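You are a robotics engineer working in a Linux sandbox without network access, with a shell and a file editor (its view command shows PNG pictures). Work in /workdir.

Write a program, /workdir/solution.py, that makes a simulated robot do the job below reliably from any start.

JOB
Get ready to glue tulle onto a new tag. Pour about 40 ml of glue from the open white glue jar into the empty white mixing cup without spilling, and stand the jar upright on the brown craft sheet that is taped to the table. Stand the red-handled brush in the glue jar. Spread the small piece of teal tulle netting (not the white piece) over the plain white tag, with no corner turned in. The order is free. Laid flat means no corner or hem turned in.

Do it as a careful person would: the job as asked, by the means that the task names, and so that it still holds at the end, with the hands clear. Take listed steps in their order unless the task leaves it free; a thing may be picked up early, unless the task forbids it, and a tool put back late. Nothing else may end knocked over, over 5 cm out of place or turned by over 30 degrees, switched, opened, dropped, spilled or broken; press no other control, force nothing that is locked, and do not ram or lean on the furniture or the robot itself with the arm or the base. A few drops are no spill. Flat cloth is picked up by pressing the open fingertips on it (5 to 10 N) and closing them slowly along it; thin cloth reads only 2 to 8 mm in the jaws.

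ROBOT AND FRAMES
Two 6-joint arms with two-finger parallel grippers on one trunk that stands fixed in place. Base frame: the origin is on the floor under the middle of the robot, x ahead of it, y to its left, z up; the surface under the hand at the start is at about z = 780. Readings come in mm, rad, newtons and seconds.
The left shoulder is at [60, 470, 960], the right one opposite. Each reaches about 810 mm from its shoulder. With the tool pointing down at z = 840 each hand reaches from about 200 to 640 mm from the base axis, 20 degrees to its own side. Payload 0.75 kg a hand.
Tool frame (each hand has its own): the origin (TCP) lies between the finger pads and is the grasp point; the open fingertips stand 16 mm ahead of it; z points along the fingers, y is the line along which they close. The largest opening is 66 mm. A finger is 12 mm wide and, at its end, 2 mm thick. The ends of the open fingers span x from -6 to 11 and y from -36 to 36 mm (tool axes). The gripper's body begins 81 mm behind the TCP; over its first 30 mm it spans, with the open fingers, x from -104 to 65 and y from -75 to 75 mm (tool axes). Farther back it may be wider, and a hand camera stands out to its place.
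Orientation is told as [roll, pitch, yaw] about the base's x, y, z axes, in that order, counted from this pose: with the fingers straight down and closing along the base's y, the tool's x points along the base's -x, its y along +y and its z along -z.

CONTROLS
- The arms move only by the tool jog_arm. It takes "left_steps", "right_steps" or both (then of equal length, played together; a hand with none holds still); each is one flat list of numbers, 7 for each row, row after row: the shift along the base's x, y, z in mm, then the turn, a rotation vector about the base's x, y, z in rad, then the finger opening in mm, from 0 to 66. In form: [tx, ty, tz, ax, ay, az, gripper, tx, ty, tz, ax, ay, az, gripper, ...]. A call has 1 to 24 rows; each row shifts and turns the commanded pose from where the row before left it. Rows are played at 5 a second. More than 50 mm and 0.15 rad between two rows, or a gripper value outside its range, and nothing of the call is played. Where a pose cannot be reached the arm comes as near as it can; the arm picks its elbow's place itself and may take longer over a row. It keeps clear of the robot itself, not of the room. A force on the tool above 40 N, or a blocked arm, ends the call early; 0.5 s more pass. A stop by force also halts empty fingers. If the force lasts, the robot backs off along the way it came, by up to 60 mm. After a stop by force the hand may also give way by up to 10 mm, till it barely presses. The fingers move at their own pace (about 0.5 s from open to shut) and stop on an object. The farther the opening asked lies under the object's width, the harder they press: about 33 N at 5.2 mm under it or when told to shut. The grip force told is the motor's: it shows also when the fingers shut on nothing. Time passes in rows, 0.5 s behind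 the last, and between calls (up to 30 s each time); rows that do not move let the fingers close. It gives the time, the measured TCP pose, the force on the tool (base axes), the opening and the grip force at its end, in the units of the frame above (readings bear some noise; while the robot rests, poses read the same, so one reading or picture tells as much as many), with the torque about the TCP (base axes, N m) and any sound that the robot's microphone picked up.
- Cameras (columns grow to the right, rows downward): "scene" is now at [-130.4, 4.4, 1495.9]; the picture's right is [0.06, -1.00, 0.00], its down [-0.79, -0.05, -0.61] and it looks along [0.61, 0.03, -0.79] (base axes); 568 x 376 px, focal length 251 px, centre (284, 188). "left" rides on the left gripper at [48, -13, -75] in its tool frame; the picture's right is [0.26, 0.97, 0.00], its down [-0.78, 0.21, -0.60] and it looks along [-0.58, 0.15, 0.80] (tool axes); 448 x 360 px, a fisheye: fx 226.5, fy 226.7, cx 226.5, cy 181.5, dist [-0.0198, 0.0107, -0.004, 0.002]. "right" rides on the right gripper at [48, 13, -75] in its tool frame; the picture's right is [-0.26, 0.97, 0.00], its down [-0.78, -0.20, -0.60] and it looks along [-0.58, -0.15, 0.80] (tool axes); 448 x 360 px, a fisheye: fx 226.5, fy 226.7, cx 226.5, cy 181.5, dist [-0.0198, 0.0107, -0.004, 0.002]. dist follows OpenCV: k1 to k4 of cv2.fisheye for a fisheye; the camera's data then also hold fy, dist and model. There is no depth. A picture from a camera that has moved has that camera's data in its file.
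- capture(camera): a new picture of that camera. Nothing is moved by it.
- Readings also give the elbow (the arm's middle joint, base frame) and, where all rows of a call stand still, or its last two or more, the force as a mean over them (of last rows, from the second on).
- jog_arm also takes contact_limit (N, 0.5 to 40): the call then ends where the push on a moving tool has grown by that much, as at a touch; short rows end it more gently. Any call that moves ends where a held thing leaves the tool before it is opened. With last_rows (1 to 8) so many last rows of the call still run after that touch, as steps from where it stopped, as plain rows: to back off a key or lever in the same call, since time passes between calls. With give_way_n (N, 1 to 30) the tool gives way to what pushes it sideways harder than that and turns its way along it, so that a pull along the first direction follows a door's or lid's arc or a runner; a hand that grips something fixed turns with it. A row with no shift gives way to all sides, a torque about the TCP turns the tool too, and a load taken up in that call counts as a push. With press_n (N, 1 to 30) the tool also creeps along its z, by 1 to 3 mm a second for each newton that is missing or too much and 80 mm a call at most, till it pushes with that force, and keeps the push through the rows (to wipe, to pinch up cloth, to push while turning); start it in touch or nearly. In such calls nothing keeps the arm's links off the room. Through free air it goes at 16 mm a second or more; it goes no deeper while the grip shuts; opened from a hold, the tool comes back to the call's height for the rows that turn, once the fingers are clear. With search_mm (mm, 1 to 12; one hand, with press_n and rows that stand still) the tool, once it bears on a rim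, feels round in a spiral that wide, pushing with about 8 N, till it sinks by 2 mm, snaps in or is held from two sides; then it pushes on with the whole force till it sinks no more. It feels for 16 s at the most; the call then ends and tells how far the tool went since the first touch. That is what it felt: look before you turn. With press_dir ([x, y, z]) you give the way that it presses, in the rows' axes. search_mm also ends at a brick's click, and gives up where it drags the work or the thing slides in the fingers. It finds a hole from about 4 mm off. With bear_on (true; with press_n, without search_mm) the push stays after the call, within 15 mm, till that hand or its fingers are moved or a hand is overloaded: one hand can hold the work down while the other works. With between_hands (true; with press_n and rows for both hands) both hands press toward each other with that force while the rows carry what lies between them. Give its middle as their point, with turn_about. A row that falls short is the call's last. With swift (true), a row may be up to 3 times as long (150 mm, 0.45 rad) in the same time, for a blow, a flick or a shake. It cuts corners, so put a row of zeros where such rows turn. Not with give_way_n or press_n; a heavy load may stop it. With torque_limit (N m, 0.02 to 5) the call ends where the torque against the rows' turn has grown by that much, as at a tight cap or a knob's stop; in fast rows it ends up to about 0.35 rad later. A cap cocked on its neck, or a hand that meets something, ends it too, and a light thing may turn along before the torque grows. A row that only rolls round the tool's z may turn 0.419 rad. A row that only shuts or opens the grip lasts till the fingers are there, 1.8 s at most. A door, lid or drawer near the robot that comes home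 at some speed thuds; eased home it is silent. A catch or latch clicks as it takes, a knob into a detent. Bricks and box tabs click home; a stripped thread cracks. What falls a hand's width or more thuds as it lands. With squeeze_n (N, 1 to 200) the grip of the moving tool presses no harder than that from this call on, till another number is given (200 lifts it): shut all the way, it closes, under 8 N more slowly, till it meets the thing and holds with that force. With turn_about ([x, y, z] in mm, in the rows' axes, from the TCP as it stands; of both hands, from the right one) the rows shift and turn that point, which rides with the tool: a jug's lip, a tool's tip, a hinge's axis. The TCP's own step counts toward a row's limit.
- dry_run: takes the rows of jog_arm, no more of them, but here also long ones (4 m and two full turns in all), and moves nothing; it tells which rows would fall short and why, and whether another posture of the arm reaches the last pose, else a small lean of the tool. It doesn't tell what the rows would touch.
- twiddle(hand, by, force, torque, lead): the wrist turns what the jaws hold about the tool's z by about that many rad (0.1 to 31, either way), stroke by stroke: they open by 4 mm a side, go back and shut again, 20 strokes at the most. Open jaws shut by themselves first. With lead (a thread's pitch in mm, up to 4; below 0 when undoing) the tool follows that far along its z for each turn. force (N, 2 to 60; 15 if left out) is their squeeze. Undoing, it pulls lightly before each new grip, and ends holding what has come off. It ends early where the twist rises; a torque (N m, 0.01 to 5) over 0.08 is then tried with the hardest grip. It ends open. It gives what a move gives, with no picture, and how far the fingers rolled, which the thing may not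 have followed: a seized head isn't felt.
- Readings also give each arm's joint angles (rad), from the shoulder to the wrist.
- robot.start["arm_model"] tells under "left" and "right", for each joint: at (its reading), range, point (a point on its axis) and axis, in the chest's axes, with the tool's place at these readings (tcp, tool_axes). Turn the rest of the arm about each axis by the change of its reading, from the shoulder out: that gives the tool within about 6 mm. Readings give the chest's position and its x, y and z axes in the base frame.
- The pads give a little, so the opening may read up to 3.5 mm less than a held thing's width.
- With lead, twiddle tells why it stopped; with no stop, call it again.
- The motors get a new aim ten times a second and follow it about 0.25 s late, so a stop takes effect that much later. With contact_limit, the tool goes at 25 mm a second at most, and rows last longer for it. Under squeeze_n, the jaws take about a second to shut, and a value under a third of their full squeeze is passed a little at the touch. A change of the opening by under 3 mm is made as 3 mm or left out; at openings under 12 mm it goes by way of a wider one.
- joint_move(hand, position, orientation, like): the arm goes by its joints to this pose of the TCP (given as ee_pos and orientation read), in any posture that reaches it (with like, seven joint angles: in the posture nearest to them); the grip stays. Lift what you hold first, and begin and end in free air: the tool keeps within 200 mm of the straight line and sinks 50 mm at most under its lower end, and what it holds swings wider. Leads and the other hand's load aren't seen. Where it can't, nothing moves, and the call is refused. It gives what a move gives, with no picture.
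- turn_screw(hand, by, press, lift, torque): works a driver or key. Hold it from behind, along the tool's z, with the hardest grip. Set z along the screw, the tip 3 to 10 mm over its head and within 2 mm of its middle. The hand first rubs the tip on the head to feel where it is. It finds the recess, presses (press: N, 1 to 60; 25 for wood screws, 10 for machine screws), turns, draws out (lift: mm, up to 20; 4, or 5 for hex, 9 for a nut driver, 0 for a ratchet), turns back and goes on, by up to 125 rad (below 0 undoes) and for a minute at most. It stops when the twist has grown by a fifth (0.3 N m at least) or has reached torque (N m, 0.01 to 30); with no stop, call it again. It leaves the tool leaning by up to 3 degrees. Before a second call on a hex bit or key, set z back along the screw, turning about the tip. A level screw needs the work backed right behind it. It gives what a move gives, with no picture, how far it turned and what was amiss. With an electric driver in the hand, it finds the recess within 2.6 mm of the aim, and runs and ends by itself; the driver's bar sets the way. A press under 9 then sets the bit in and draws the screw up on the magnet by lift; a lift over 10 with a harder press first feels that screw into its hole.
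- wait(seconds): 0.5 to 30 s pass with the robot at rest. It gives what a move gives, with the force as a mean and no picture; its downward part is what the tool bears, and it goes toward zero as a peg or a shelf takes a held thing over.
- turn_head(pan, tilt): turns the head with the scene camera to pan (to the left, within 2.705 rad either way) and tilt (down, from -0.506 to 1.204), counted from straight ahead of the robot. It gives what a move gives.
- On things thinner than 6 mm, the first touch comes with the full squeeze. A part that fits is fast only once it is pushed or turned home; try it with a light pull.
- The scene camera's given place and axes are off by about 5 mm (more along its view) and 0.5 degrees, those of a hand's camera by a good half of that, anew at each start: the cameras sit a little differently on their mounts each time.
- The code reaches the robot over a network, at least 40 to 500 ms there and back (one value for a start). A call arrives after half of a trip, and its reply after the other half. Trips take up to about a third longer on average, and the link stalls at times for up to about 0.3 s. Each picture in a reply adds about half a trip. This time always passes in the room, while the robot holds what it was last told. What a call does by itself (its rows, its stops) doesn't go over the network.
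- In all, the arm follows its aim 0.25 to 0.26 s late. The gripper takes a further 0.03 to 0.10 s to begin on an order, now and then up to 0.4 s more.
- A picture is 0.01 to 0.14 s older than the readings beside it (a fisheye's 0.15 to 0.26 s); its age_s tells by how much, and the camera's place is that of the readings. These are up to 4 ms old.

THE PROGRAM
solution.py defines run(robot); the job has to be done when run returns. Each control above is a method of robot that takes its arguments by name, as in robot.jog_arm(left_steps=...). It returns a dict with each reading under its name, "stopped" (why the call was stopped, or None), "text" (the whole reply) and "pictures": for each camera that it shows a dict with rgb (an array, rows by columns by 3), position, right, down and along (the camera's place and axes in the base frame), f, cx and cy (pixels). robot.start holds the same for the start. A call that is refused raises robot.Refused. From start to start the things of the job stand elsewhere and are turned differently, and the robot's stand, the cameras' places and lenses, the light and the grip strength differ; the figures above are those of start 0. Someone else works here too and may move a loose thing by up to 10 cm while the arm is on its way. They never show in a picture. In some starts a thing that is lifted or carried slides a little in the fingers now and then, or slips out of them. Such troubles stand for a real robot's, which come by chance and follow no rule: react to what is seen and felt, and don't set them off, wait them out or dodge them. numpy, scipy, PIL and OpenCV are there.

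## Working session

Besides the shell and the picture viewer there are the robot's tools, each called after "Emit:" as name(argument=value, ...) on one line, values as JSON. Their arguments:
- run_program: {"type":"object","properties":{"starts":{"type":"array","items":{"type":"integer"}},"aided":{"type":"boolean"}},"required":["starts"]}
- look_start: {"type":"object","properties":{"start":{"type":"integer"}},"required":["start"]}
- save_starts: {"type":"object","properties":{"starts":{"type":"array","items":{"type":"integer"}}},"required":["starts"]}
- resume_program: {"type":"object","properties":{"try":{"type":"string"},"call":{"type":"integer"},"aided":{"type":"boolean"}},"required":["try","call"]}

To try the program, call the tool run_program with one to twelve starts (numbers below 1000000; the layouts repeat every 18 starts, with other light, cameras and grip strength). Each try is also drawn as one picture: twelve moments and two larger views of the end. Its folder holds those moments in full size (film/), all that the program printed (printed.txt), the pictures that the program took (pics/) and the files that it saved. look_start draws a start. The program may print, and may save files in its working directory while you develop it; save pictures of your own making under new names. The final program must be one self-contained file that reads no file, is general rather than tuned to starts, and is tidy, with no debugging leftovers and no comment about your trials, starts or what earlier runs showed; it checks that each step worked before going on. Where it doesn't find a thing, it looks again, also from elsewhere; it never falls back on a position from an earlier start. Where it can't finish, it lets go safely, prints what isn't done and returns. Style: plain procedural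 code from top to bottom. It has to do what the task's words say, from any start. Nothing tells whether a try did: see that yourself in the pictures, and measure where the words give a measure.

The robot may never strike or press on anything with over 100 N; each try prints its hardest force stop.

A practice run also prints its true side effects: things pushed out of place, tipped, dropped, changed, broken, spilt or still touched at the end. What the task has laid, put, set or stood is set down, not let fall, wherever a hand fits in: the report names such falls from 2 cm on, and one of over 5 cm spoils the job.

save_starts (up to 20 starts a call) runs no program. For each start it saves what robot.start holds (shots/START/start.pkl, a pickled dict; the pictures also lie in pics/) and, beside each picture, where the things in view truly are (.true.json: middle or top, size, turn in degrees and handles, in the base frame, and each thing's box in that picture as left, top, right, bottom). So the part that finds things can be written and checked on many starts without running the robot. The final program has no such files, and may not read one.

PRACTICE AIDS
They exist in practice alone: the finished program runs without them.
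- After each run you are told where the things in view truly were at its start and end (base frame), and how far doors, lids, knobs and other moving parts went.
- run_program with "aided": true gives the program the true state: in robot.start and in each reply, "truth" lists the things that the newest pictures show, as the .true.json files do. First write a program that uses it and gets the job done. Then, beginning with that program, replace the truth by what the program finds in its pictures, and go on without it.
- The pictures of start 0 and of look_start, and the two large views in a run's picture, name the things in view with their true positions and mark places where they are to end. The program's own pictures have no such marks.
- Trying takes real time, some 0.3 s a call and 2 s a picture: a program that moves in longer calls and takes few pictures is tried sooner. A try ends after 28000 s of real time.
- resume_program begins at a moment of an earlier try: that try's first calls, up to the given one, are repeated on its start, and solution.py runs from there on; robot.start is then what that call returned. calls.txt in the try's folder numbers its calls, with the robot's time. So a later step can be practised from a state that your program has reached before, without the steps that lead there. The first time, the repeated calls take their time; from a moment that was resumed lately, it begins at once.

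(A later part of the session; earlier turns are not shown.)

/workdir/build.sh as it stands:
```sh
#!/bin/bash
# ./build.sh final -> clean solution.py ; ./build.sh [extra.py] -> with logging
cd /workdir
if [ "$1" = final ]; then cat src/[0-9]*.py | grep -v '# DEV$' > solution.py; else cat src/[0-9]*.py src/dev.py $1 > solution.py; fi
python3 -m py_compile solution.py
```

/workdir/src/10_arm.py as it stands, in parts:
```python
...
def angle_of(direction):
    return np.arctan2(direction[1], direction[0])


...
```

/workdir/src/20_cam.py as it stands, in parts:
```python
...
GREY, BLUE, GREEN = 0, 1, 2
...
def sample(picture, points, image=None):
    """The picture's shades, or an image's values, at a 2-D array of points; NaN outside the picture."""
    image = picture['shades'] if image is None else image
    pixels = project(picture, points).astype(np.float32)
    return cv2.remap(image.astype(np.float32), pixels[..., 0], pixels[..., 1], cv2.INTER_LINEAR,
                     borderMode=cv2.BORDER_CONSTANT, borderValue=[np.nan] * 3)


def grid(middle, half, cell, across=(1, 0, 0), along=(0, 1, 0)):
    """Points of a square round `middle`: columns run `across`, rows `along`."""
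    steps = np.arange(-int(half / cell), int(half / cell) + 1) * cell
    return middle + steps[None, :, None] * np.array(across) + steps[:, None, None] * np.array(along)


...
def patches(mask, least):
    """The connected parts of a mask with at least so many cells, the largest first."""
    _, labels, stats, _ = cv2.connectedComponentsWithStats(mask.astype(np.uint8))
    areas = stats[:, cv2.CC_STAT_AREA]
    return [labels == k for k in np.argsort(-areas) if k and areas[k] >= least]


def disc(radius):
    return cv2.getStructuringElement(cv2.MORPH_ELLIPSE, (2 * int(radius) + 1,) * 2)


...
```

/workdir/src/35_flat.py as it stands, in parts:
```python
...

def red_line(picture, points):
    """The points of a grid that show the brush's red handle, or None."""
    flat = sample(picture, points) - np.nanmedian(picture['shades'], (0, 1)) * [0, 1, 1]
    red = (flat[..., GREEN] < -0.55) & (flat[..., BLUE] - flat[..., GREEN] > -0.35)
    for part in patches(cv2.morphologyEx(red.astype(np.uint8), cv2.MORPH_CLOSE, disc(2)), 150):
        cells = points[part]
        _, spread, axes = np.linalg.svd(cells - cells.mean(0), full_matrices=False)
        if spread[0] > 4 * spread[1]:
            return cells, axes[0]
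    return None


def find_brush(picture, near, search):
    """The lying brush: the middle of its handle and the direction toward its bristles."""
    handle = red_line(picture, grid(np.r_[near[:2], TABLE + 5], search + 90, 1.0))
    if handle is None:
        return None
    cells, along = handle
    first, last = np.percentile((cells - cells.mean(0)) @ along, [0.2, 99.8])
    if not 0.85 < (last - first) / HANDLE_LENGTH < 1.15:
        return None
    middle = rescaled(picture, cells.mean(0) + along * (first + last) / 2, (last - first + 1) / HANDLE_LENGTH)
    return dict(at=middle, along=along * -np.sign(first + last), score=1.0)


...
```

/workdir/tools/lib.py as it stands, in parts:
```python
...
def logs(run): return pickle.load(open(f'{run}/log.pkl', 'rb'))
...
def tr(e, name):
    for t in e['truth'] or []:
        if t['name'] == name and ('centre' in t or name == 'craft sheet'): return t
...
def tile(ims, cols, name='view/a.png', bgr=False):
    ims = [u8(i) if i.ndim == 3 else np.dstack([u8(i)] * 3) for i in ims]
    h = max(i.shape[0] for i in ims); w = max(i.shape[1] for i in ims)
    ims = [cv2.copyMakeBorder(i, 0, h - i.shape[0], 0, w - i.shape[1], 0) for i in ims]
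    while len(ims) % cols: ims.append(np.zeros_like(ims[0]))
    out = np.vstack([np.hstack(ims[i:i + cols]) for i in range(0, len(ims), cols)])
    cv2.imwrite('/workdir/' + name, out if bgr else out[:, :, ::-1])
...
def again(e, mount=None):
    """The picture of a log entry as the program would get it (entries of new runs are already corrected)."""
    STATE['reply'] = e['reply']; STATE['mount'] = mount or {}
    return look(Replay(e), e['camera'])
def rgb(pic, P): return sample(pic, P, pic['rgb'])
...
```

```bash
cd /workdir && cat src/50_tulle.py src/60_jar.py
```

```text
# ---------------------------------------------------------------- the tulle

ON_CLOTH, BESIDE_CLOTH = 15.0, 8.0
HOVER = 105.0


def tips_at(point, axes):
    """The TCP that puts the lowest corner of the fingertips on a point."""
    return point - axes @ FINGERTIPS + UP * 5 * abs(axes[2, 0])


def plan_pinch(tulle):
    """Cost, side and tool axes of the best pinch across a side of the tulle; the side facing the robot is liked best."""
    plans = [(np.inf, None, None)]
    for (outward, middle), way in product(tulle['sides'], (1, -1)):
        for lean in np.arange(0, 35, 2):
            axes = attitude(angle_of(outward) + way * np.pi / 2, np.radians(lean))
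            low = tips_at(middle, axes)
            if in_reach('left', low, axes) and in_reach('left', low - HOVER * axes[:, 2], axes):
                cost = 60 * (1 + outward[0]) + 20 * outward[1] + 0.5 * lean + 10 * max(0, 12 - clearance(low, axes))
                plans.append((cost, (outward, middle), axes))
                break
    return min(plans, key=lambda plan: plan[0])


def slide_tulle_nearer(robot):
    """Slide the tulle into the left hand's reach under the shut fingertips of the right hand."""
    move(robot, 'left', *pulled_in('left', pose('left')[0] + [0, 200, 60], pose('left')[1]))
    start = locate(robot, 'tulle', 'right')['at']
    way = unit([min(0.0, 440 - start[0]), max(-55 - start[1], 20), 0])
    length = next((d for d in range(30, 220, 5) if apart(start + d * way, SHOULDER['left']) < 645), 220)
    outward = bearing('right', start + length * way)
    axes = next((attitude(outward, lean) for lean in np.radians(np.arange(0, 40, 3))
                 if in_reach('right', tips_at(start + length * way + 50 * UP, attitude(outward, lean)), attitude(outward, lean))),
                attitude(outward, 0.7))
    STATE['grip']['right'] = 0.0
    move(robot, 'right', tips_at(start, axes) - HOVER * axes[:, 2], axes)
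    found = notice('tulle', look(robot, 'right'), start, 40)
    if found:
        low = tips_at(np.r_[found['at'][:2], TABLE + 1] + 15 * way, axes)
        move(robot, 'right', low + 22 * UP, axes, within=3)
        touch_down(robot, 'right', low, axes, 5)
        jog(robot, 'right', [np.r_[7 * way, 0, 0, 0]] * int(length / 7))
        move(robot, 'right', pose('right')[0] + 60 * UP, axes, step=8)
        found['at'] = found['at'] + length * way
    STATE['grip']['right'] = 66.0
    park(robot, 'right')


def side_offset(picture, middle, outward):
    """How far outward of `middle` the tulle's side runs in a picture from just above it, or None."""
    shades = against_table(picture, middle)
    clear = cv2.erode((shades[..., GREY] > -1.0).astype(np.uint8), disc(3)) > 0
    flat = sample(picture, grid(middle, 28, 0.5, outward, np.cross(UP, outward)), np.where(clear, teal(shades), np.nan))
    counts, sums = np.isfinite(flat).sum(0), np.nansum(flat, 0)
    steps = [sums[k - 24:k].sum() / max(counts[k - 24:k].sum(), 1) - sums[k:k + 24].sum() / max(counts[k:k + 24].sum(), 1)
             for k in range(26, 88)]
    return (np.argmax(steps) + 25.5) * 0.5 - 28 if max(steps) > 0.018 else None


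def pinch_tulle(robot):
    """Pinch up one hem, with one finger on the cloth and one beside it. Returns on which side of the tool's y it hangs."""
    tulle = locate(robot, 'tulle', azimuth=np.radians(-80))
    STATE.setdefault('tulle area', tulle['area'])
    cost, side, axes = plan_pinch(tulle)
    if cost > 30 and apart(tulle['at'], SHOULDER['left']) > 660:
        slide_tulle_nearer(robot)
        tulle = locate(robot, 'tulle', azimuth=np.radians(-80))
        cost, side, axes = plan_pinch(tulle)
    if side is None:
        raise Unfinished('the tulle is out of reach')
    note('pinch', cost, side[0], np.degrees(np.arccos(-axes[2, 2])), tulle['area'], tulle['size'], tuls())  # DEV
    STATE['grip']['left'] = ON_CLOTH + BESIDE_CLOTH
    axes = turn(np.cross(side[0], UP) * STATE['pinch tilt']) @ axes
    travel(robot, 'left', tips_at(side[1], axes) - HOVER * axes[:, 2], axes, floor=900.0)
    nearer = notice('tulle', look(robot, 'left'), tulle['at'], 40)
    if not nearer or apart(nearer['at'], tulle['at']) > 25:
        raise Unfinished('the tulle was no longer in its place')
    outward, middle = max(nearer['sides'], key=lambda other: other[0] @ side[0])
    middle[2] = TABLE + 1
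    for _ in range(3):
        low = tips_at(middle - outward * (ON_CLOTH - BESIDE_CLOTH) / 2, axes)
        move(robot, 'left', low + 24 * UP, axes, step=15, within=2)
        offset = side_offset(look(robot, 'left'), middle, outward)
        note('  side offset', offset)  # DEV
        if offset is None:
            raise Unfinished('the tulle was no longer in its place')
        middle = middle + offset * outward
        if abs(offset) < 5:
            break
    touch_down(robot, 'left', low + offset * outward, axes, 7)
    note('  down', (pose('left')[0] - low - offset * outward) @ outward, side_offset(look(robot, 'left'), middle, outward), tuls())  # DEV
    work_fingers(robot, 'left', [*np.repeat(np.arange(ON_CLOTH + BESIDE_CLOTH - 4, 2, -4), 2), 0, 0, 0])
    note('  shut', opening('left'), tuls())  # DEV
    if opening('left') < 0.35:
        STATE['pinch tilt'] -= np.radians(2)
        move(robot, 'left', pose('left')[0] + 30 * UP, axes, step=8)
    hold('left', 'tulle', 0.35)
    move(robot, 'left', pose('left')[0] + 95 * UP, axes, step=8)
    return -np.sign(axes[:, 1] @ outward)


def plan_draw(tag, side):
    """Tool axes and way for drawing the hanging tulle out along the tag, from whichever end leaves more room."""
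    plans = []
    for way in (1, -1):
        back = way * heading(tag['angle'])
        for lean in np.arange(0, 41, 2):
            axes = tipped(bearing('left', tag['at']), np.radians(lean)) @ attitude(angle_of(side * back) - np.pi / 2, 0)
            path = [tips_at(tag['at'] + along * back + up * UP, axes) for along, up in ((50, 120), (33, 49), (-7, 12), (-27, 4))]
            if all(in_reach('left', position, axes) for position in path):
                gap = min(clearance(position, axes) for position in path)
                plans.append((lean + 5 * max(0, 20 - gap) + abs(inverse('left', path[0], axes)[5]), axes, back))
                break
    if not plans:
        raise Unfinished('the tag is out of reach')
    note('draw', [p[0] for p in plans])  # DEV
    return min(plans, key=lambda plan: plan[0])[1:]


def lay_tulle(robot, side):
    """Let the hanging tulle's free hem touch the tag, draw the cloth out flat from there and let go just above it."""
    tag = STATE['seen'].get('tag') or locate(robot, 'tag', distance=260)
    for _ in range(4):
        axes, back = plan_draw(tag, side)
        travel(robot, 'left', tips_at(tag['at'] + 20 * back + 120 * UP, axes), axes, step=20)
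        found = notice('tag', look(robot, 'left'), tag['at'], 40)
        if found and apart(found['at'], tag['at']) < 30 and np.cos(found['angle'] - tag['angle']) > 0.97:
            break
        tag = locate(robot, 'tag', distance=260)
    else:
        raise Unfinished('the tag was not seen clearly')
    turned = rz(found['angle'] - tag['angle'])
    axes, back = turned @ axes, turned @ back
    middle = np.r_[found['at'][:2], np.clip(found['at'][2], TABLE - 14, TABLE + 16)]
    for along, up, step in ((48, 89, 12), (33, 49, 8), (-7, 12, 8)):
        move(robot, 'left', tips_at(middle + along * back + up * UP, axes), axes, step)
    move(robot, 'left', tips_at(middle - 27 * back + 4 * UP, axes), axes, step=4, within=1.5)
    look(robot, 'left'); note('  laid', tuls(), reading('left_contact_force'))  # DEV
    release(robot, 'left', [6, 12, 12])
    move(robot, 'left', pose('left')[0] + 50 * UP, axes, step=6)


def tulle_is_spread(robot):
    """Whether the tulle lies open over the tag."""
    STATE['grip']['left'] = 66.0
    place = STATE['seen']['tag']['at']
    picture = look_at(robot, 'left', place, 200)
    tag = notice('tag', picture, place, 60) or STATE['seen']['tag']
    tulle = notice('tulle', picture, place, 90)
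    if not tulle:
        return False
    along, across = rz(-tag['angle'])[:2] @ (tulle['at'] - tag['at'])
    share = tulle['area'] / STATE['tulle area']
    note('SPREAD', along, across, share, tulle['size'], tuls(), true_offset())  # DEV
    return abs(along) < 28 and abs(across) < 16 and share > 0.8


def spread_tulle(robot):
    lay_tulle(robot, pinch_tulle(robot))
    if not tulle_is_spread(robot):
        raise Unfinished("the tulle doesn't lie open over the tag")


# ---------------------------------------------------------------- the jar

WANTED = 40.0
LIP = np.array([25.0, 0.0, 0.0])


def sight_crust(picture, guess, search):
    """The middle of the jar's mouth from close by, or None."""
    grey = picture['shades'][..., GREY]
    middle, share = fit_rings(picture, [(grey, MOUTH_RADIUS, 0.03)], guess, search, spread=0.2)
    middle, clear = fit_crust(picture, on_plane(picture, middle, guess))
    note('  crust', middle, middle - guess, share, clear)  # DEV
    return middle if share > 0.35 and clear > 0.17 else None


def grasp_jar(robot):
    """Take the jar by its neck, from above and behind, so that the camera looks into its mouth."""
    STATE['grip']['left'] = 66.0
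    mouth = locate(robot, 'jar')['at']
    mouth[2] = TABLE + JAR_HEIGHT
    plans = []
    for off in (70, 55, 85, 40, 100, 25, -70, -40):
        azimuth = bearing('left', mouth) - np.radians(off)
        axes = rz(azimuth) @ JAR_GRASP
        if in_reach('left', mouth, axes) and in_reach('left', mouth + 80 * UP, axes):
            plans.append((len(plans) + 3 * max(0, 20 - clearance(mouth - 5 * UP, axes, ['cup'])), azimuth, axes))
    if not plans:
        raise Unfinished('the jar is out of reach')
    _, azimuth, axes = min(plans, key=lambda plan: plan[0])
    offset = -3 * heading(azimuth) - 5 * UP
    travel(robot, 'left', mouth + offset + 75 * UP, axes)
    for height, search in ((30, 30), (0, 10), (0, 7)):
        found = sight_crust(look(robot, 'left'), mouth, search)
        if found is None:
            move(robot, 'left', pose('left')[0] + 40 * UP, axes)
            raise Unfinished('the jar was no longer in its place')
        mouth = found
        if height or np.linalg.norm(pose('left')[0] - mouth - offset) > 2:
            move(robot, 'left', mouth + offset + height * UP, axes, step=8, within=1.5)
    work_fingers(robot, 'left', [61, 56, 0, 0, 0])
    note('jar shut', opening('left'), reading('left_grip_force'), rz(-azimuth) @ (pose('left')[0] - mouth))  # DEV
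    hold('left', 'jar', 48.0)
    STATE['mouth'] = pose('left')[1].T @ (mouth - pose('left')[0])
    move(robot, 'left', pose('left')[0] + 85 * UP, axes, step=10)
    check_grip(look(robot, 'left'))


def check_grip(picture):
    """See where the jar's mouth now sits in the fingers."""
    position, axes = pose('left')
    middle, clear = fit_crust(picture, position + axes @ STATE['mouth'], axes @ JAR_GRASP.T @ UP)
    if clear > 0.15:
        STATE['mouth'] = axes.T @ (middle - position)
    note('  grip', JAR_GRASP @ STATE['mouth'], clear, opening('left'), true_jar())  # DEV


def pouring_pose(rim, azimuth, tilt):
    """The pose that holds the jar's lip over the cup's middle, as low as the jar's body allows."""
    jar = rz(azimuth) @ ry(tilt)
    lip = rim + UP * np.interp(np.degrees(tilt), [0, 30, 45, 60, 75, 90], [97, 78, 54, 39, 29, 22]) - 2 * heading(azimuth)
    return lip - jar @ LIP - jar @ JAR_GRASP @ STATE['mouth'], jar @ JAR_GRASP


def tilt_jar(robot, rim, azimuth, start, end, rest=0):
    """Tilt from one angle to another (degrees) about the lip, and rest for some rows."""
    tilts = np.linspace(start, end, 2 + int(abs(end - start) / 3.0))[1:]
    follow(robot, 'left', [pouring_pose(rim, azimuth, np.radians(tilt)) for tilt in [*tilts] + [end] * rest])


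def track_cup(picture, rim):
    """The cup's rim near where it was, of which the jar or the picture's edge may hide half; None if it has gone."""
    outward = -np.clip(blueness(against_table(picture, rim)), -0.03, 0.3)
    middle, _ = fit_rings(picture, [(outward, CUP_RADIUS, 0.01)], rim, 16, spread=0.1)
    middle, radius, share = trace_ring(picture, outward, middle, CUP_RADIUS, 3)
    note('  rim', rescaled(picture, middle, radius / CUP_RADIUS) - rim, share)  # DEV
    return rescaled(picture, middle, radius / CUP_RADIUS) if share > 0.25 else None


def pour_glue(robot):
    rim = locate(robot, 'cup', distance=225)['at']
    azimuth = bearing('left', rim) - np.radians(90)
    travel(robot, 'left', *pouring_pose(rim, azimuth, np.radians(10)), step=14, floor=930.0)
    tilt = 10.0
    for aim in [30.0, *np.arange(35, 100, 2.5)]:
        tilt_jar(robot, rim, azimuth, tilt, aim, rest=6)
        tilt = aim
        picture = look(robot, 'left')
        check_grip(picture)
        found = track_cup(picture, rim)
        if found is not None:
            rim = found
        volume, share = measure_glue(picture, rim)
        note('tilt', tilt, 'volume', volume, share)  # DEV
        if volume > 30 and share > 0.3:
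            break
    tilt_jar(robot, rim, azimuth, tilt, 38.0, rest=10)
    for _ in range(2):
        picture = look(robot, 'left')
        found = track_cup(picture, rim)
        if found is not None:
            rim = found
        note('POURED', measure_glue(picture, rim))  # DEV
        tilt_jar(robot, rim, azimuth, 38.0, 38.0, rest=10)
    tilt_jar(robot, rim, azimuth, 38.0, 0.0)
    STATE['poured'] = True


def set_jar_down(robot, spot):
    """Stand the held jar on a place and see that it stands there."""
    mouth = np.r_[spot[:2], TABLE + JAR_HEIGHT]
    for off in np.radians([50, 40, 30, 20]):
        axes = rz(bearing('left', spot) - off) @ ry(-0.04) @ JAR_GRASP
        low = mouth - axes @ STATE['mouth']
        if in_reach('left', low + 70 * UP, axes):
            break
    travel(robot, 'left', low + 25 * UP, axes, step=16)
    move(robot, 'left', low + 18 * UP, axes, within=3)
    touch_down(robot, 'left', low, axes, 7)
    note('jar down', true_jar())  # DEV
    move(robot, 'left', pose('left')[0] - 1.5 * UP, axes)
    release(robot, 'left', [57, 62, 66, 66])
    mouth = pose('left')[0] + axes @ STATE['mouth']
    move(robot, 'left', pose('left')[0] + 60 * UP, axes, step=8)
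    found = sight_crust(look(robot, 'left'), mouth, 20)
    STATE['seen']['jar'] = dict(at=mouth if found is None else found)
    note('JAR', true_jar())  # DEV
    if found is None:
        raise Unfinished("the jar doesn't stand where it was set down")


def choose_spot(robot):
    """Find a bare place on the craft sheet, on its side toward the left shoulder."""
    park(robot, 'left')
    for pan in (0.1, 0.35, -0.15):
        STATE['reply'] = robot.turn_head(pan=pan, tilt=0.8)
        middle = find_sheet(look(robot, 'scene'))
        if middle is not None:
            STATE['seen']['bare spot'] = dict(at=middle - 150 * heading(bearing('left', middle)))
            return


def pour_and_set_down(robot):
    STATE['grip']['left'] = 66.0
    spot = locate(robot, 'bare spot', distance=280)['at']
    grasp_jar(robot)
    if not STATE['poured']:
        pour_glue(robot)
    set_jar_down(robot, spot)
```

```bash
cd /workdir && cat src/70_brush.py src/90_run.py src/dev.py; cat tools/lib.py; cat /tmp/t5.py
```

```text
# ---------------------------------------------------------------- the brush

GRIP_TO_TIP = 128.0
BRUSH_IN_HAND = np.array([4.0, 0.0, 11.0])


def plan_pick(hand, point, along):
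    """Tool axes for taking the handle at a point, the bristles on the camera's side; None if it is too far."""
    for lean in np.radians(np.arange(0, 25, 2)):
        for way in (1, -1):
            axes = turn(way * lean * along) @ attitude(angle_of(-along), 0)
            if all(in_reach(hand, tips_at(point + up * UP, axes), axes) for up in (-5, 55)):
                return axes
    return None


def grip_point(brush):
    return np.r_[(brush['at'] + (HANDLE_LENGTH / 2 + HEAD_LENGTH - GRIP_TO_TIP) * brush['along'])[:2], TABLE]


def locate_brush(robot, hand):
    last = STATE['seen'].get('brush')
    across = angle_of(last['along']) + np.pi / 2 if last else np.pi / 2
    toward = bearing(hand, last['at']) if last else 0.0
    return locate(robot, 'brush', hand, across if np.cos(across - toward) > 0 else across + np.pi, 240)


def pick_brush(robot, hand, brush):
    """Pinch the lying brush by its handle and lift it."""
    point, along = grip_point(brush), brush['along']
    axes = plan_pick(hand, point, along)
    if axes is None:
        raise Unfinished('the brush is out of reach')
    note('brush', hand, point, along, np.degrees(np.arccos(-axes[2, 2])))  # DEV
    STATE['grip'][hand] = 32.0
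    travel(robot, hand, tips_at(point + 55 * UP, axes), axes, floor=930.0)
    for height in (24, 24):
        picture = look(robot, hand)
        handle = red_line(picture, grid(point + 5 * UP, 70, 0.7))
        if handle is None or abs(handle[1] @ along) < 0.95:
            raise Unfinished('the brush was no longer in its place')
        offset = handle[0].mean(0) - point
        offset = (offset - (offset @ handle[1]) * handle[1]) * [1, 1, 0]
        note('  handle', offset, handle[1])  # DEV
        point = point + offset
        move(robot, hand, tips_at(point + height * UP, axes), axes, step=12, within=2)
    touch_down(robot, hand, tips_at(point, axes), axes, 5)
    work_fingers(robot, hand, [24, 18, 13, 0, 0, 0])
    note('brush shut', opening(hand), true_brush())  # DEV
    hold(hand, 'brush', 3.0)
    move(robot, hand, pose(hand)[0] + 50 * UP, axes, step=8)


def lay_down(robot, hand, position, axes):
    """Set a held thing down in a pose in which it touches the table, and draw the hand back."""
    travel(robot, hand, position + 22 * UP, axes, step=16)
    touch_down(robot, hand, position, axes, 4)
    release(robot, hand, [min(opening(hand) + 8, 66), min(opening(hand) + 20, 66), min(opening(hand) + 20, 66)])
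    move(robot, hand, pose(hand)[0] + 60 * UP, axes, step=10)


def pass_brush_nearer(robot):
    """The right hand lays the brush down within the left hand's reach."""
    park(robot, 'left')
    brush = locate_brush(robot, 'right')
    pick_brush(robot, 'right', brush)
    position, axes = STATE['load']['right']['taken']
    shift = np.array([0.0, max(-70 - position[1], 30), 0.0])
    lay_down(robot, 'right', position + shift, axes)
    brush['at'] = brush['at'] + shift
    STATE['grip']['right'] = 66.0
    park(robot, 'right')


def watch_jar(robot, mouth, aside):
    """A picture from the right hand of the jar and what is above it, and the middle of the mouth as seen in it."""
    axes = attitude(bearing('right', mouth) + aside, np.radians(46))
    views = [sighting('right', mouth + 25 * UP, distance, axes) for distance in range(250, 480, 10)]
    travel(robot, 'right', *next((view for view in views if in_reach('right', *view)), views[-1]))
    picture = look(robot, 'right')
    middle, share = fit_rings(picture, [(picture['shades'][..., GREY], MOUTH_RADIUS, 0.03)], mouth, 60, spread=0.1)
    note('  watch', middle - mouth, share)  # DEV
    return picture, middle if share > 0.35 else None


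def brush_over(picture, mouth, down):
    """How the handle lies to the mouth in a picture, or None.

    Returns the normal of the plane through the camera and the handle, how far the mouth is off that plane,
    and how far along the brush the handle's lower end is from the mouth.
    """
    sight = unit(mouth - picture['position'])
    across = unit(np.cross(down, sight))
    handle = red_line(picture, grid(mouth - 90 * down, 130, 1.0, across, down)[:, 70:-70])
    if handle is None:
        return None
    cells, along = handle
    along = along * np.sign(along @ down)
    normal = unit(np.cross(along, cells.mean(0) - picture['position']))
    return normal, normal @ (mouth - picture['position']), -np.percentile((cells - mouth) @ along, 99.7), along


def insert_brush(robot):
    """Line the brush up with the jar's mouth under the right hand's eye, lower it to the bottom and let go."""
    mouth = STATE['seen']['jar']['at']
    outward = bearing('left', mouth)
    axes = attitude(outward, np.radians(72))
    down = axes[:, 0]
    position = mouth - (GRIP_TO_TIP + 30) * down - axes @ BRUSH_IN_HAND
    travel(robot, 'left', np.r_[(mouth - 170 * heading(outward))[:2], 1030.0], attitude(outward, 0.3), step=28, floor=990.0)
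    move(robot, 'left', position + 20 * UP, axes)
    asides = [-0.26, 0.26]
    for _ in range(5):
        move(robot, 'left', position, axes, within=2)
        asides, sights = asides[::-1], []
        for aside in asides:
            picture, seen = watch_jar(robot, mouth, aside)
            sights.append(None if seen is None else brush_over(picture, seen, down))
        note('  sights', sights, true_brush(), true_jar())  # DEV
        if None in sights:
            raise Unfinished("the brush wasn't seen over the jar")
        shift = np.linalg.solve([sights[0][0], sights[1][0], down], [sights[0][1], sights[1][1], 0.0])
        gap = np.mean([sight[2] for sight in sights]) - HEAD_LENGTH
        note('ALIGN', axes.T @ shift, gap, true_miss())  # DEV
        position = pose('left')[0] + shift
        if np.linalg.norm(shift) < 5:
            break
    else:
        raise Unfinished("the brush couldn't be lined up with the jar")
    move(robot, 'left', position + (gap + 80) * down, axes, step=7, within=2.5)
    look(robot, 'right'); note('brush in', true_brush(), true_jar(), true_miss())  # DEV
    release(robot, 'left', [14, 22, 40, 40])
    move(robot, 'left', pose('left')[0] - 75 * axes[:, 2], axes, step=10)
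    move(robot, 'left', pose('left')[0] - 80 * heading(outward) + 70 * UP, attitude(outward, 0.3))
    return down


def stand_brush(robot):
    STATE['grip']['left'] = 66.0
    brush = locate_brush(robot, 'left')
    if plan_pick('left', grip_point(brush), brush['along']) is None:
        pass_brush_nearer(robot)
        brush = locate_brush(robot, 'left')
    pick_brush(robot, 'left', brush)
    down = insert_brush(robot)
    picture, mouth = watch_jar(robot, STATE['seen']['jar']['at'], 0.0)
    sight = None if mouth is None else brush_over(picture, mouth, down)
    note('BRUSH', sight, true_brush(), true_jar())  # DEV
    if sight is None or abs(sight[1]) > 28 or sight[2] > 25:
        raise Unfinished("the brush doesn't stand in the jar")


# ---------------------------------------------------------------- the job

def let_go(robot):
    """Put back whatever a hand still holds."""
    for hand, load in list(STATE['load'].items()):
        try:
            lay_down(robot, hand, *load['taken'])
        except (Unfinished, robot.Refused) as trouble:
            print(f"The {load['name']} could not be put back: {trouble}")


def run(robot):
    STATE.update(reply=robot.start, grip={hand: 66.0 for hand in SHOULDER}, lag={hand: np.zeros(6) for hand in SHOULDER},
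                 load={}, mount={}, seen={}, poured=False)
    STATE['pinch tilt'] = 0.0
    park(robot, 'right')
    choose_spot(robot)
    STATE['reply'] = robot.turn_head(pan=2, tilt=-0.5)  # DEV
    survey(robot)
    steps = (('spread the tulle over the tag', spread_tulle, 6),
             ('pour the glue and stand the jar on the sheet', pour_and_set_down, 4),
             ('stand the brush in the jar', stand_brush, 4))
    for text, step, attempts in steps:
        if SKIP(step): continue  # DEV
        for _ in range(attempts):
            try:
                step(robot)
                break
            except (Unfinished, robot.Refused) as trouble:
                reason = str(trouble)
                note('TROUBLE', reason)  # DEV
                let_go(robot)
        else:
            print(f'Not done: {text} ({reason}).')
    for hand in SHOULDER:
        park(robot, hand)

import pickle, sys
LOG = []
np.set_printoptions(precision=1, suppress=True, linewidth=250)
D = np.radians
OUT = open('dev.txt', 'w'); TRUE = {}
def fmt(v):
    if isinstance(v, (float, np.floating)): return f'{v:.2f}' if abs(v) < 3 else f'{v:.1f}'
    if isinstance(v, np.ndarray): return '[' + ' '.join(fmt(float(x)) for x in v.ravel()) + ']'
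    if isinstance(v, (tuple, list)): return '(' + ', '.join(fmt(x) for x in v) + ')'
    return str(v)
def absorb(things):
    for t in things or []:
        if t['name'] == 'tulle piece' and max(np.ptp(np.array(t['own_corners'])[:, :2], axis=0)) > 112 and t['centre'][0] > 560: continue
        if 'centre' in t or t['name'] == 'craft sheet': TRUE[t['name']] = t
def note(*a):
    print(f"{STATE['reply']['t']:.0f}s#{len(LOG) - 1}", *[fmt(v) for v in a], file=OUT, flush=True)
plain_look, plain_run = look, run
def look(robot, camera):
    class Tap:
        def capture(s, camera): s.r = robot.capture(camera=camera); return s.r
    tap = Tap(); pic = plain_look(tap, camera); f = sys._getframe(1); names = []
    while f and len(names) < 3: names.append(f.f_code.co_name); f = f.f_back
    LOG.append(dict(tag='<'.join(names), camera=camera, pic={k: v for k, v in pic.items() if k != 'shades'}, reply={k: v for k, v in STATE['reply'].items() if k not in ('pictures', 'text', 'arm_model')}, truth=tap.r.get('truth'), state={k: STATE.get(k) for k in ('mouth',)}))
    absorb(tap.r.get('truth')); STATE['absorbed'] = STATE['reply']['t']
    return pic
def truth(name):
    if STATE['reply']['t'] != STATE.get('absorbed'): absorb(STATE['reply'].get('truth'))
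    return TRUE.get(name)
NAMES = {'jar': 'glue jar', 'cup': 'mixing cup', 'tag': 'white chipboard tag', 'tulle': 'tulle piece', 'brush': 'glue brush', 'bare spot': 'craft sheet'}
def compare(name, found):
    t = truth(NAMES[name])
    return '' if not t or not found else 'err' + fmt((found['at'] - (t.get('centre') or t['top']))[:2])
def tuls():
    t = truth('tulle piece'); return t and f"T{fmt(np.array(t['centre']))} cz {[int(c[2]) - 780 for c in t['own_corners']]} top {t['top_z'] - 780} open {t['lies_open']}"
def true_offset():
    t, g = truth('tulle piece'), truth('white chipboard tag')
    return t and g and 'off' + fmt(rz(-D(g['yaw'] + 90))[:2] @ (np.array(t['centre']) - g['centre']))
def true_jar():
    t = truth('glue jar'); return t and f"J{fmt(np.array(t['centre']))} tilt {t['tilt']}"
def true_brush():
    t = truth('glue brush'); return t and f"B{fmt(np.array(t['centre']))} tilt {t['tilt']} z {t['foot_top_z']}"
def true_miss():
    b, j = truth('glue brush'), truth('glue jar')
    if not b or not j: return ''
    a = bearing('left', np.array(j['centre'])); tilt = D(min(b['tilt'], 180 - b['tilt'])); c = np.array(b['centre'])
    return 'miss' + fmt((rz(-a) @ (c - j['centre']))[:2] - [(c[2] - 865) * np.tan(tilt), 0])
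def SKIP(step): return False
def run(robot):
    absorb(robot.start.get('truth'))
    try:
        plain_run(robot)
    except Exception as e:
        import traceback; traceback.print_exc(file=OUT); print('EXC', repr(e))
    finally:
        OUT.flush(); pickle.dump(LOG, open('log.pkl', 'wb'))
import glob, pickle, sys, os, json
for f in sorted(glob.glob('/workdir/src/[0-9]*.py')): exec(compile(open(f).read(), f, 'exec'))
np.set_printoptions(precision=1, suppress=True, linewidth=200)
D = np.radians
def logs(run): return pickle.load(open(f'{run}/log.pkl', 'rb'))
def rpose(r, h): return np.array(r[h + '_ee_pos'], float), Rotation.from_euler('xyz', r[h + '_orientation']).as_matrix() @ FINGERS_DOWN
def tr(e, name):
    for t in e['truth'] or []:
        if t['name'] == name and ('centre' in t or name == 'craft sheet'): return t
def u8(a): return np.clip(np.nan_to_num(a), 0, 255).astype(np.uint8)
def tile(ims, cols, name='view/a.png', bgr=False):
    ims = [u8(i) if i.ndim == 3 else np.dstack([u8(i)] * 3) for i in ims]
    h = max(i.shape[0] for i in ims); w = max(i.shape[1] for i in ims)
    ims = [cv2.copyMakeBorder(i, 0, h - i.shape[0], 0, w - i.shape[1], 0) for i in ims]
    while len(ims) % cols: ims.append(np.zeros_like(ims[0]))
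    out = np.vstack([np.hstack(ims[i:i + cols]) for i in range(0, len(ims), cols)])
    cv2.imwrite('/workdir/' + name, out if bgr else out[:, :, ::-1])
def label(im, s):
    im = np.ascontiguousarray(u8(im)); cv2.putText(im, str(s), (3, 13), 0, 0.45, (255, 0, 0), 1); return im
def dots(im, uv, col=(255, 0, 0), r=1):
    for u in np.reshape(uv, (-1, 2)):
        if np.isfinite(u).all() and np.abs(u).max() < 5000: cv2.circle(im, (int(round(u[0] * 16)), int(round(u[1] * 16))), int(r * 16), col, -1, cv2.LINE_AA, 4)
    return im

class Replay:
    def __init__(s, e): s.e = e
    def capture(s, camera): return {'pictures': {camera: s.e['pic']}}
def again(e, mount=None):
    """The picture of a log entry as the program would get it (entries of new runs are already corrected)."""
    STATE['reply'] = e['reply']; STATE['mount'] = mount or {}
    return look(Replay(e), e['camera'])
def rgb(pic, P): return sample(pic, P, pic['rgb'])
def note(*a): pass
def compare(*a): return ''
STATE.update(seen={}, load={}, mount={})
exec(open('/workdir/tools/lib.py').read())
for s in (23,33):
    e=logs(f'runs/018_start{s}')[5]; pic=again(e); c=np.array(tr(e,'glue brush')['centre']); h=red_line(pic,grid(c,200,1.0)); print(h[0].min(0),h[0].max(0),c, find_brush(pic,c,100))
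```

```bash
cd /workdir && cat > /tmp/t6.py <<'E'
exec(open('/workdir/tools/lib.py').read())
ims=[]
for s in (23,33,20,26):
    e=logs(f'runs/018_start{s}')[5]; pic=again(e); c=np.array(tr(e,'glue brush')['centre']); P=grid(c,120,0.8)
    flat = sample(pic, P) - np.nanmedian(pic['shades'], (0, 1)) * [0, 1, 1]
    ims+= [rgb(pic,P), -flat[...,GREEN]*255, (flat[...,BLUE]-flat[...,GREEN])*200+128]
tile(ims,6)
E
python3 /tmp/t6.py
```

```text
(no output)
```

View /workdir/view/a.png

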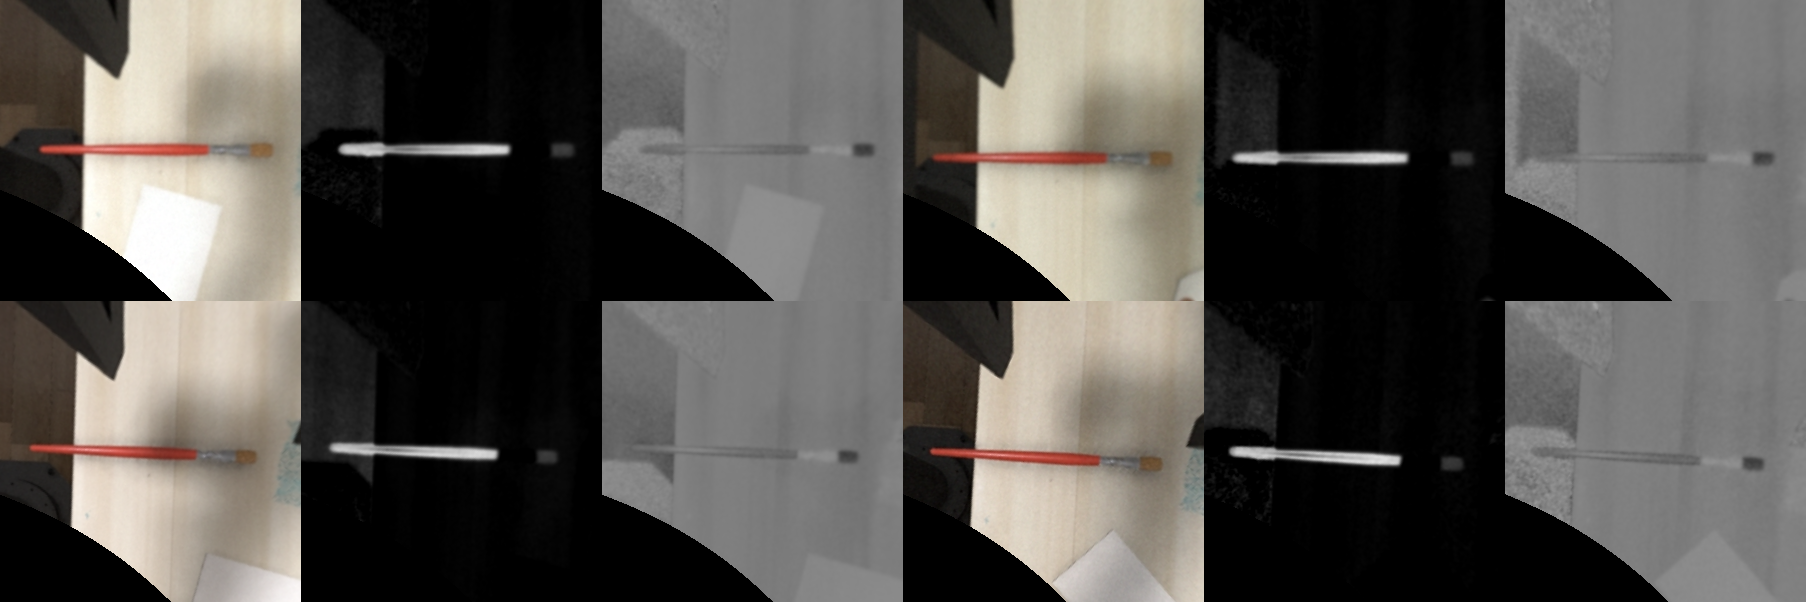

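```bash
cd /workdir && cat > /tmp/t6.py <<'E'
exec(open('/workdir/tools/lib.py').read())
for s in (23,33,20,26):
    e=logs(f'runs/018_start{s}')[5]; pic=again(e); c=np.array(tr(e,'glue brush')['centre']); P=grid(c,120,1)
    flat = sample(pic, P) - np.nanmedian(pic['shades'], (0, 1)) * [0, 1, 1]
    print(s, np.nanmedian(pic['shades'], (0, 1)), np.round(np.nanmin(flat[100:140,20:200:8,GREEN],0),2).tolist())
    h=red_line(pic,grid(c,200,1.0)); print(h[0].min(0),h[0].max(0),c, find_brush(pic,c,100))
E
python3 /tmp/t6.py
```

```text
23 [ 5.  -0.1 -0. ] [-0.14, -0.13, -0.77, -0.79, -0.77, -0.78, -0.62, -0.53, -0.55, -0.6, -0.67, -0.7, -0.74, -0.77, -0.78, -0.82, -0.83, -0.85, -0.76, -0.01, -0.01, -0.01, -0.01]
[303.  -9. 785.] [383.  -2. 785.] [338.  -5. 785.] None
33 [ 4.9 -0.1 -0. ] [-0.16, -0.78, -0.8, -0.79, -0.75, -0.67, -0.57, -0.57, -0.65, -0.69, -0.73, -0.75, -0.78, -0.8, -0.81, -0.84, -0.86, -0.84, -0.16, -0.02, -0.02, -0.02, -0.06]
[242. -52. 785.] [329. -45. 785.] [288. -55. 785.] None
20 [ 4.9 -0.1 -0.1] [-0.16, -0.77, -0.79, -0.75, -0.78, -0.68, -0.66, -0.69, -0.74, -0.78, -0.8, -0.84, -0.82, -0.83, -0.82, -0.85, -0.81, -0.57, -0.03, -0.01, -0.02, -0.08, -0.23]
[242. -61. 785.] [374. -50. 785.] [338. -55. 785.] {'at': array([308. , -56.9, 779.3]), 'along': array([1., 0., 0.]), 'score': 1.0}
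26 [ 4.9 -0.1 -0.1] [-0.31, -0.8, -0.78, -0.76, -0.76, -0.69, -0.65, -0.74, -0.75, -0.8, -0.82, -0.83, -0.84, -0.86, -0.86, -0.87, -0.83, -0.62, -0.01, -0.01, -0.01, -0.02, -0.22]
[240.  -8. 785.] [374.   5. 785.] [338.  -5. 785.] {'at': array([307. ,  -1.3, 785.1]), 'along': array([1. , 0.1, 0. ]), 'score': 1.0}
```

```bash
cd /workdir && python3 - <<'E'
import re
p='src/35_flat.py'; s=open(p).read()
a=s.index('def red_line'); b=s.index('def find_brush')
s=s[:a]+'''def red_line(picture, points):
    """The points of a grid that show the brush's red handle and the direction of their line, or None."""
    flat = sample(picture, points) - np.nanmedian(picture['shades'], (0, 1)) * [0, 1, 1]
    red = (flat[..., GREEN] < -0.52) & (flat[..., BLUE] - flat[..., GREEN] > -0.35)
    for part in patches(cv2.morphologyEx(red.astype(np.uint8), cv2.MORPH_CLOSE, disc(2)), 150):
        middle = points[part].mean(0)
        _, spread, axes = np.linalg.svd(points[part] - middle, full_matrices=False)
        if spread[0] > 4 * spread[1]:
            cells = points[red][(np.abs((points[red] - middle) @ axes[:2].T) < [115, 7]).all(1)]
            return cells, np.linalg.svd(cells - cells.mean(0), full_matrices=False)[2][0]
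    return None


'''+s[b:]
open(p,'w').write(s)
E
cat > /tmp/t6.py <<'E'
exec(open('/workdir/tools/lib.py').read())
for s in (20,21,22,23,26,27,29,33,34,35):
    L=logs(f'runs/018_start{s}')
    for k in (1,2,4,5):
        e=L[k]; pic=again(e); t=tr(L[5],'glue brush'); c=np.array(t['centre']); f=find_brush(pic,c,200)
        print(s,k, f and (f['at']+25*f['along']-c, np.degrees(angle_of(f['along'])).round(1), t['yaw']),end=' | ')
    print()
E
python3 /tmp/t6.py; ./build.sh
```

```text
20 1 None | 20 2 None | 20 4 None | 20 5 (array([-4.8, -0.5, -4.3]), np.float64(2.3), -90.0) | 
21 1 None | 21 2 None | 21 4 None | 21 5 (array([4. , 6.1, 0.1]), np.float64(-3.2), -90.0) | 
22 1 None | 22 2 None | 22 4 None | 22 5 (array([-9.9, -9.1,  3.1]), np.float64(-0.9), -90.0) | 
23 1 None | 23 2 None | 23 4 None | 23 5 (array([ 3.4, -0.8, -1.6]), np.float64(0.1), -90.0) | 
26 1 None | 26 2 None | 26 4 None | 26 5 (array([-6. ,  5.1,  0.2]), np.float64(3.2), -90.0) | 
27 1 None | 27 2 None | 27 4 None | 27 5 (array([-1. ,  3.2, -0. ]), np.float64(1.3), -90.0) | 
29 1 None | 29 2 None | 29 4 None | 29 5 (array([-2. , -0.3, -0.1]), np.float64(0.2), -90.0) | 
33 1 None | 33 2 None | 33 4 None | 33 5 (array([-2. ,  6.9,  3.4]), np.float64(0.1), -90.0) | 
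34 1 None | 34 2 None | 34 4 None | 34 5 (array([ 9.6, -2.6, -7.2]), np.float64(-4.3), -90.0) | 
35 1 None | 35 2 None | 35 4 None | 35 5 (array([1.5, 9.2, 1.6]), np.float64(0.1), -90.0) | 
```

Emit:
run_program(starts=[0,1,3,4], aided=true)

```text
start 0: the program ran to its end; ended at 836 s after 437 calls; force stops 0; side effects: spilled 5 ml or g; something was spilt; picture: runs/020_start0/film.png
truly, at the start (base frame, mm): glue jar middle [492.0, 261.0, 822.0], turned 80.0 degrees; mixing cup middle [362.0, 340.0, 805.0], turned 40.0 degrees; craft sheet top [740.0, 120.0, 780.0], turned -90.0 degrees; glue brush middle [338.0, -5.0, 785.0], turned -90.0 degrees; tulle piece middle [490.0, -1.0, 783.0], its own corners [[450.0, 30.0, 780.0], [461.0, -42.0, 781.0], [530.0, -34.0, 781.0], [518.0, 41.0, 782.0]], 99% lying open; white chipboard tag top [370.0, 116.0, 781.0], turned -138.0 degrees; white chipboard tag middle [370.0, 116.0, 781.0], turned -138.0 degrees
truly, at the end (base frame, mm): glue jar middle [437.0, 114.0, 823.0], turned 3.0 degrees; glue brush middle [452.0, 103.0, 866.0], turned -150.0 degrees; tulle piece middle [458.0, -28.0, 787.0], its own corners [[439.0, 20.0, 780.0], [434.0, -26.0, 795.0], [479.0, -72.0, 794.0], [460.0, -32.0, 780.0]], 54% lying open; white chipboard tag top [367.0, 108.0, 781.0], turned -143.0 degrees; white chipboard tag middle [367.0, 108.0, 781.0], turned -143.0 degrees; heat tool middle [647.0, -429.0, 805.0], turned -65.0 degrees
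truly, parts that move: heat tool switch slides from 0 (shut) to 10 (open) mm: 0 at the start, 0 to 0 on the way, 0 at the end; embosser lever turns from -28 (shut) to 0 (open) degrees: -28 at the start, -28 to -28 on the way, -28 at the end
Not done: spread the tulle over the tag (the tag is out of reach).
The jar could not be put back: the jar slipped out of the fingers
Not done: pour the glue and stand the jar on the sheet (the cup was not found).
Not done: stand the brush in the jar (the brush doesn't stand in the jar).

start 1: the program ran to its end; ended at 631 s after 359 calls; force stops 2, the hardest at 40 N; side effects: none; picture: runs/020_start1/film.png
truly, at the start (base frame, mm): glue jar middle [459.0, 446.0, 822.0], turned -43.0 degrees; mixing cup middle [308.0, 271.0, 805.0], turned -146.0 degrees; craft sheet top [690.0, 70.0, 780.0], turned -90.0 degrees; glue brush middle [288.0, -55.0, 785.0], turned -90.0 degrees; tulle piece middle [440.0, -51.0, 783.0], its own corners [[400.0, -20.0, 780.0], [411.0, -92.0, 781.0], [480.0, -84.0, 781.0], [468.0, -9.0, 782.0]], 99% lying open; white chipboard tag top [448.0, 129.0, 781.0], turned -145.0 degrees; white chipboard tag middle [448.0, 129.0, 781.0], turned -145.0 degrees
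truly, at the end (base frame, mm): glue jar middle [587.0, 184.0, 823.0], turned -49.0 degrees; craft sheet top [690.0, 70.0, 780.0], turned -90.0 degrees; tulle piece middle [468.0, 126.0, 789.0], its own corners [[504.0, 149.0, 793.0], [447.0, 165.0, 796.0], [427.0, 114.0, 799.0], [484.0, 88.0, 795.0]], 77% lying open; heat tool middle [597.0, -479.0, 805.0], turned -65.0 degrees
truly, parts that move: heat tool switch slides from 0 (shut) to 10 (open) mm: 0 at the start, 0 to 0 on the way, 0 at the end; embosser lever turns from -28 (shut) to 0 (open) degrees: -28 at the start, -28 to -28 on the way, -28 at the end
Not done: spread the tulle over the tag (the tulle was not found).
Not done: stand the brush in the jar (the brush was not found).

start 3: the program ran to its end; ended at 414 s after 281 calls; force stops 1, the hardest at 40 N; side effects: none; picture: runs/020_start3/film.png
truly, at the start (base frame, mm): glue jar middle [483.0, 422.0, 822.0], turned -56.0 degrees; mixing cup middle [300.0, 343.0, 805.0], turned -153.0 degrees; craft sheet top [690.0, -30.0, 780.0], turned -90.0 degrees; glue brush middle [288.0, -155.0, 785.0], turned -90.0 degrees; tulle piece middle [440.0, -151.0, 783.0], its own corners [[400.0, -120.0, 780.0], [411.0, -192.0, 781.0], [480.0, -184.0, 781.0], [468.0, -109.0, 782.0]], 99% lying open; white chipboard tag top [353.0, 182.0, 781.0], turned 12.0 degrees; white chipboard tag middle [353.0, 182.0, 781.0], turned 12.0 degrees
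truly, at the end (base frame, mm): glue jar middle [582.0, 75.0, 823.0], turned -67.0 degrees; craft sheet top [690.0, -30.0, 780.0], turned -90.0 degrees; glue brush middle [597.0, 62.0, 866.0], turned 78.0 degrees; heat tool middle [597.0, -579.0, 805.0], turned -65.0 degrees
truly, parts that move: embosser lever turns from -28 (shut) to 0 (open) degrees: -28 at the start, -28 to -28 on the way, -28 at the end; heat tool switch slides from 0 (shut) to 10 (open) mm: 0 at the start, 0 to 0 on the way, 0 at the end
Not done: spread the tulle over the tag (the fingers missed the tulle).
Not done: stand the brush in the jar (the brush was not found).

start 4: the program ran to its end; ended at 598 s after 319 calls; force stops 2, the hardest at 40 N; side effects: none; picture: runs/020_start4/film.png
truly, at the start (base frame, mm): glue jar middle [504.0, 298.0, 822.0], turned 94.0 degrees; mixing cup middle [361.0, 402.0, 805.0], turned -118.0 degrees; craft sheet top [740.0, 70.0, 780.0], turned -90.0 degrees; glue brush middle [338.0, -55.0, 785.0], turned -90.0 degrees; tulle piece middle [490.0, -51.0, 783.0], its own corners [[450.0, -20.0, 780.0], [461.0, -92.0, 781.0], [530.0, -84.0, 781.0], [518.0, -9.0, 782.0]], 99% lying open; white chipboard tag top [472.0, 180.0, 781.0], turned 93.0 degrees; white chipboard tag middle [472.0, 180.0, 781.0], turned 93.0 degrees; brown chipboard tag middle [650.0, 430.0, 781.0], turned -87.0 degrees; tulle piece middle [688.0, 291.0, 783.0], its own corners [[625.0, 336.0, 781.0], [628.0, 238.0, 781.0], [750.0, 238.0, 781.0], [747.0, 345.0, 782.0]], 92% lying open
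truly, at the end (base frame, mm): craft sheet top [740.0, 70.0, 780.0], turned -90.0 degrees; heat tool middle [647.0, -479.0, 805.0], turned -65.0 degrees
truly, parts that move: heat tool switch slides from 0 (shut) to 10 (open) mm: 0 at the start, 0 to 0 on the way, 0 at the end; mister pump slides from 0 (shut) to 6 (open) mm: -0 at the start, -0 to -0 on the way, -0 at the end
Not done: spread the tulle over the tag (the tulle is out of reach).
Not done: stand the brush in the jar (the brush was not found).
```

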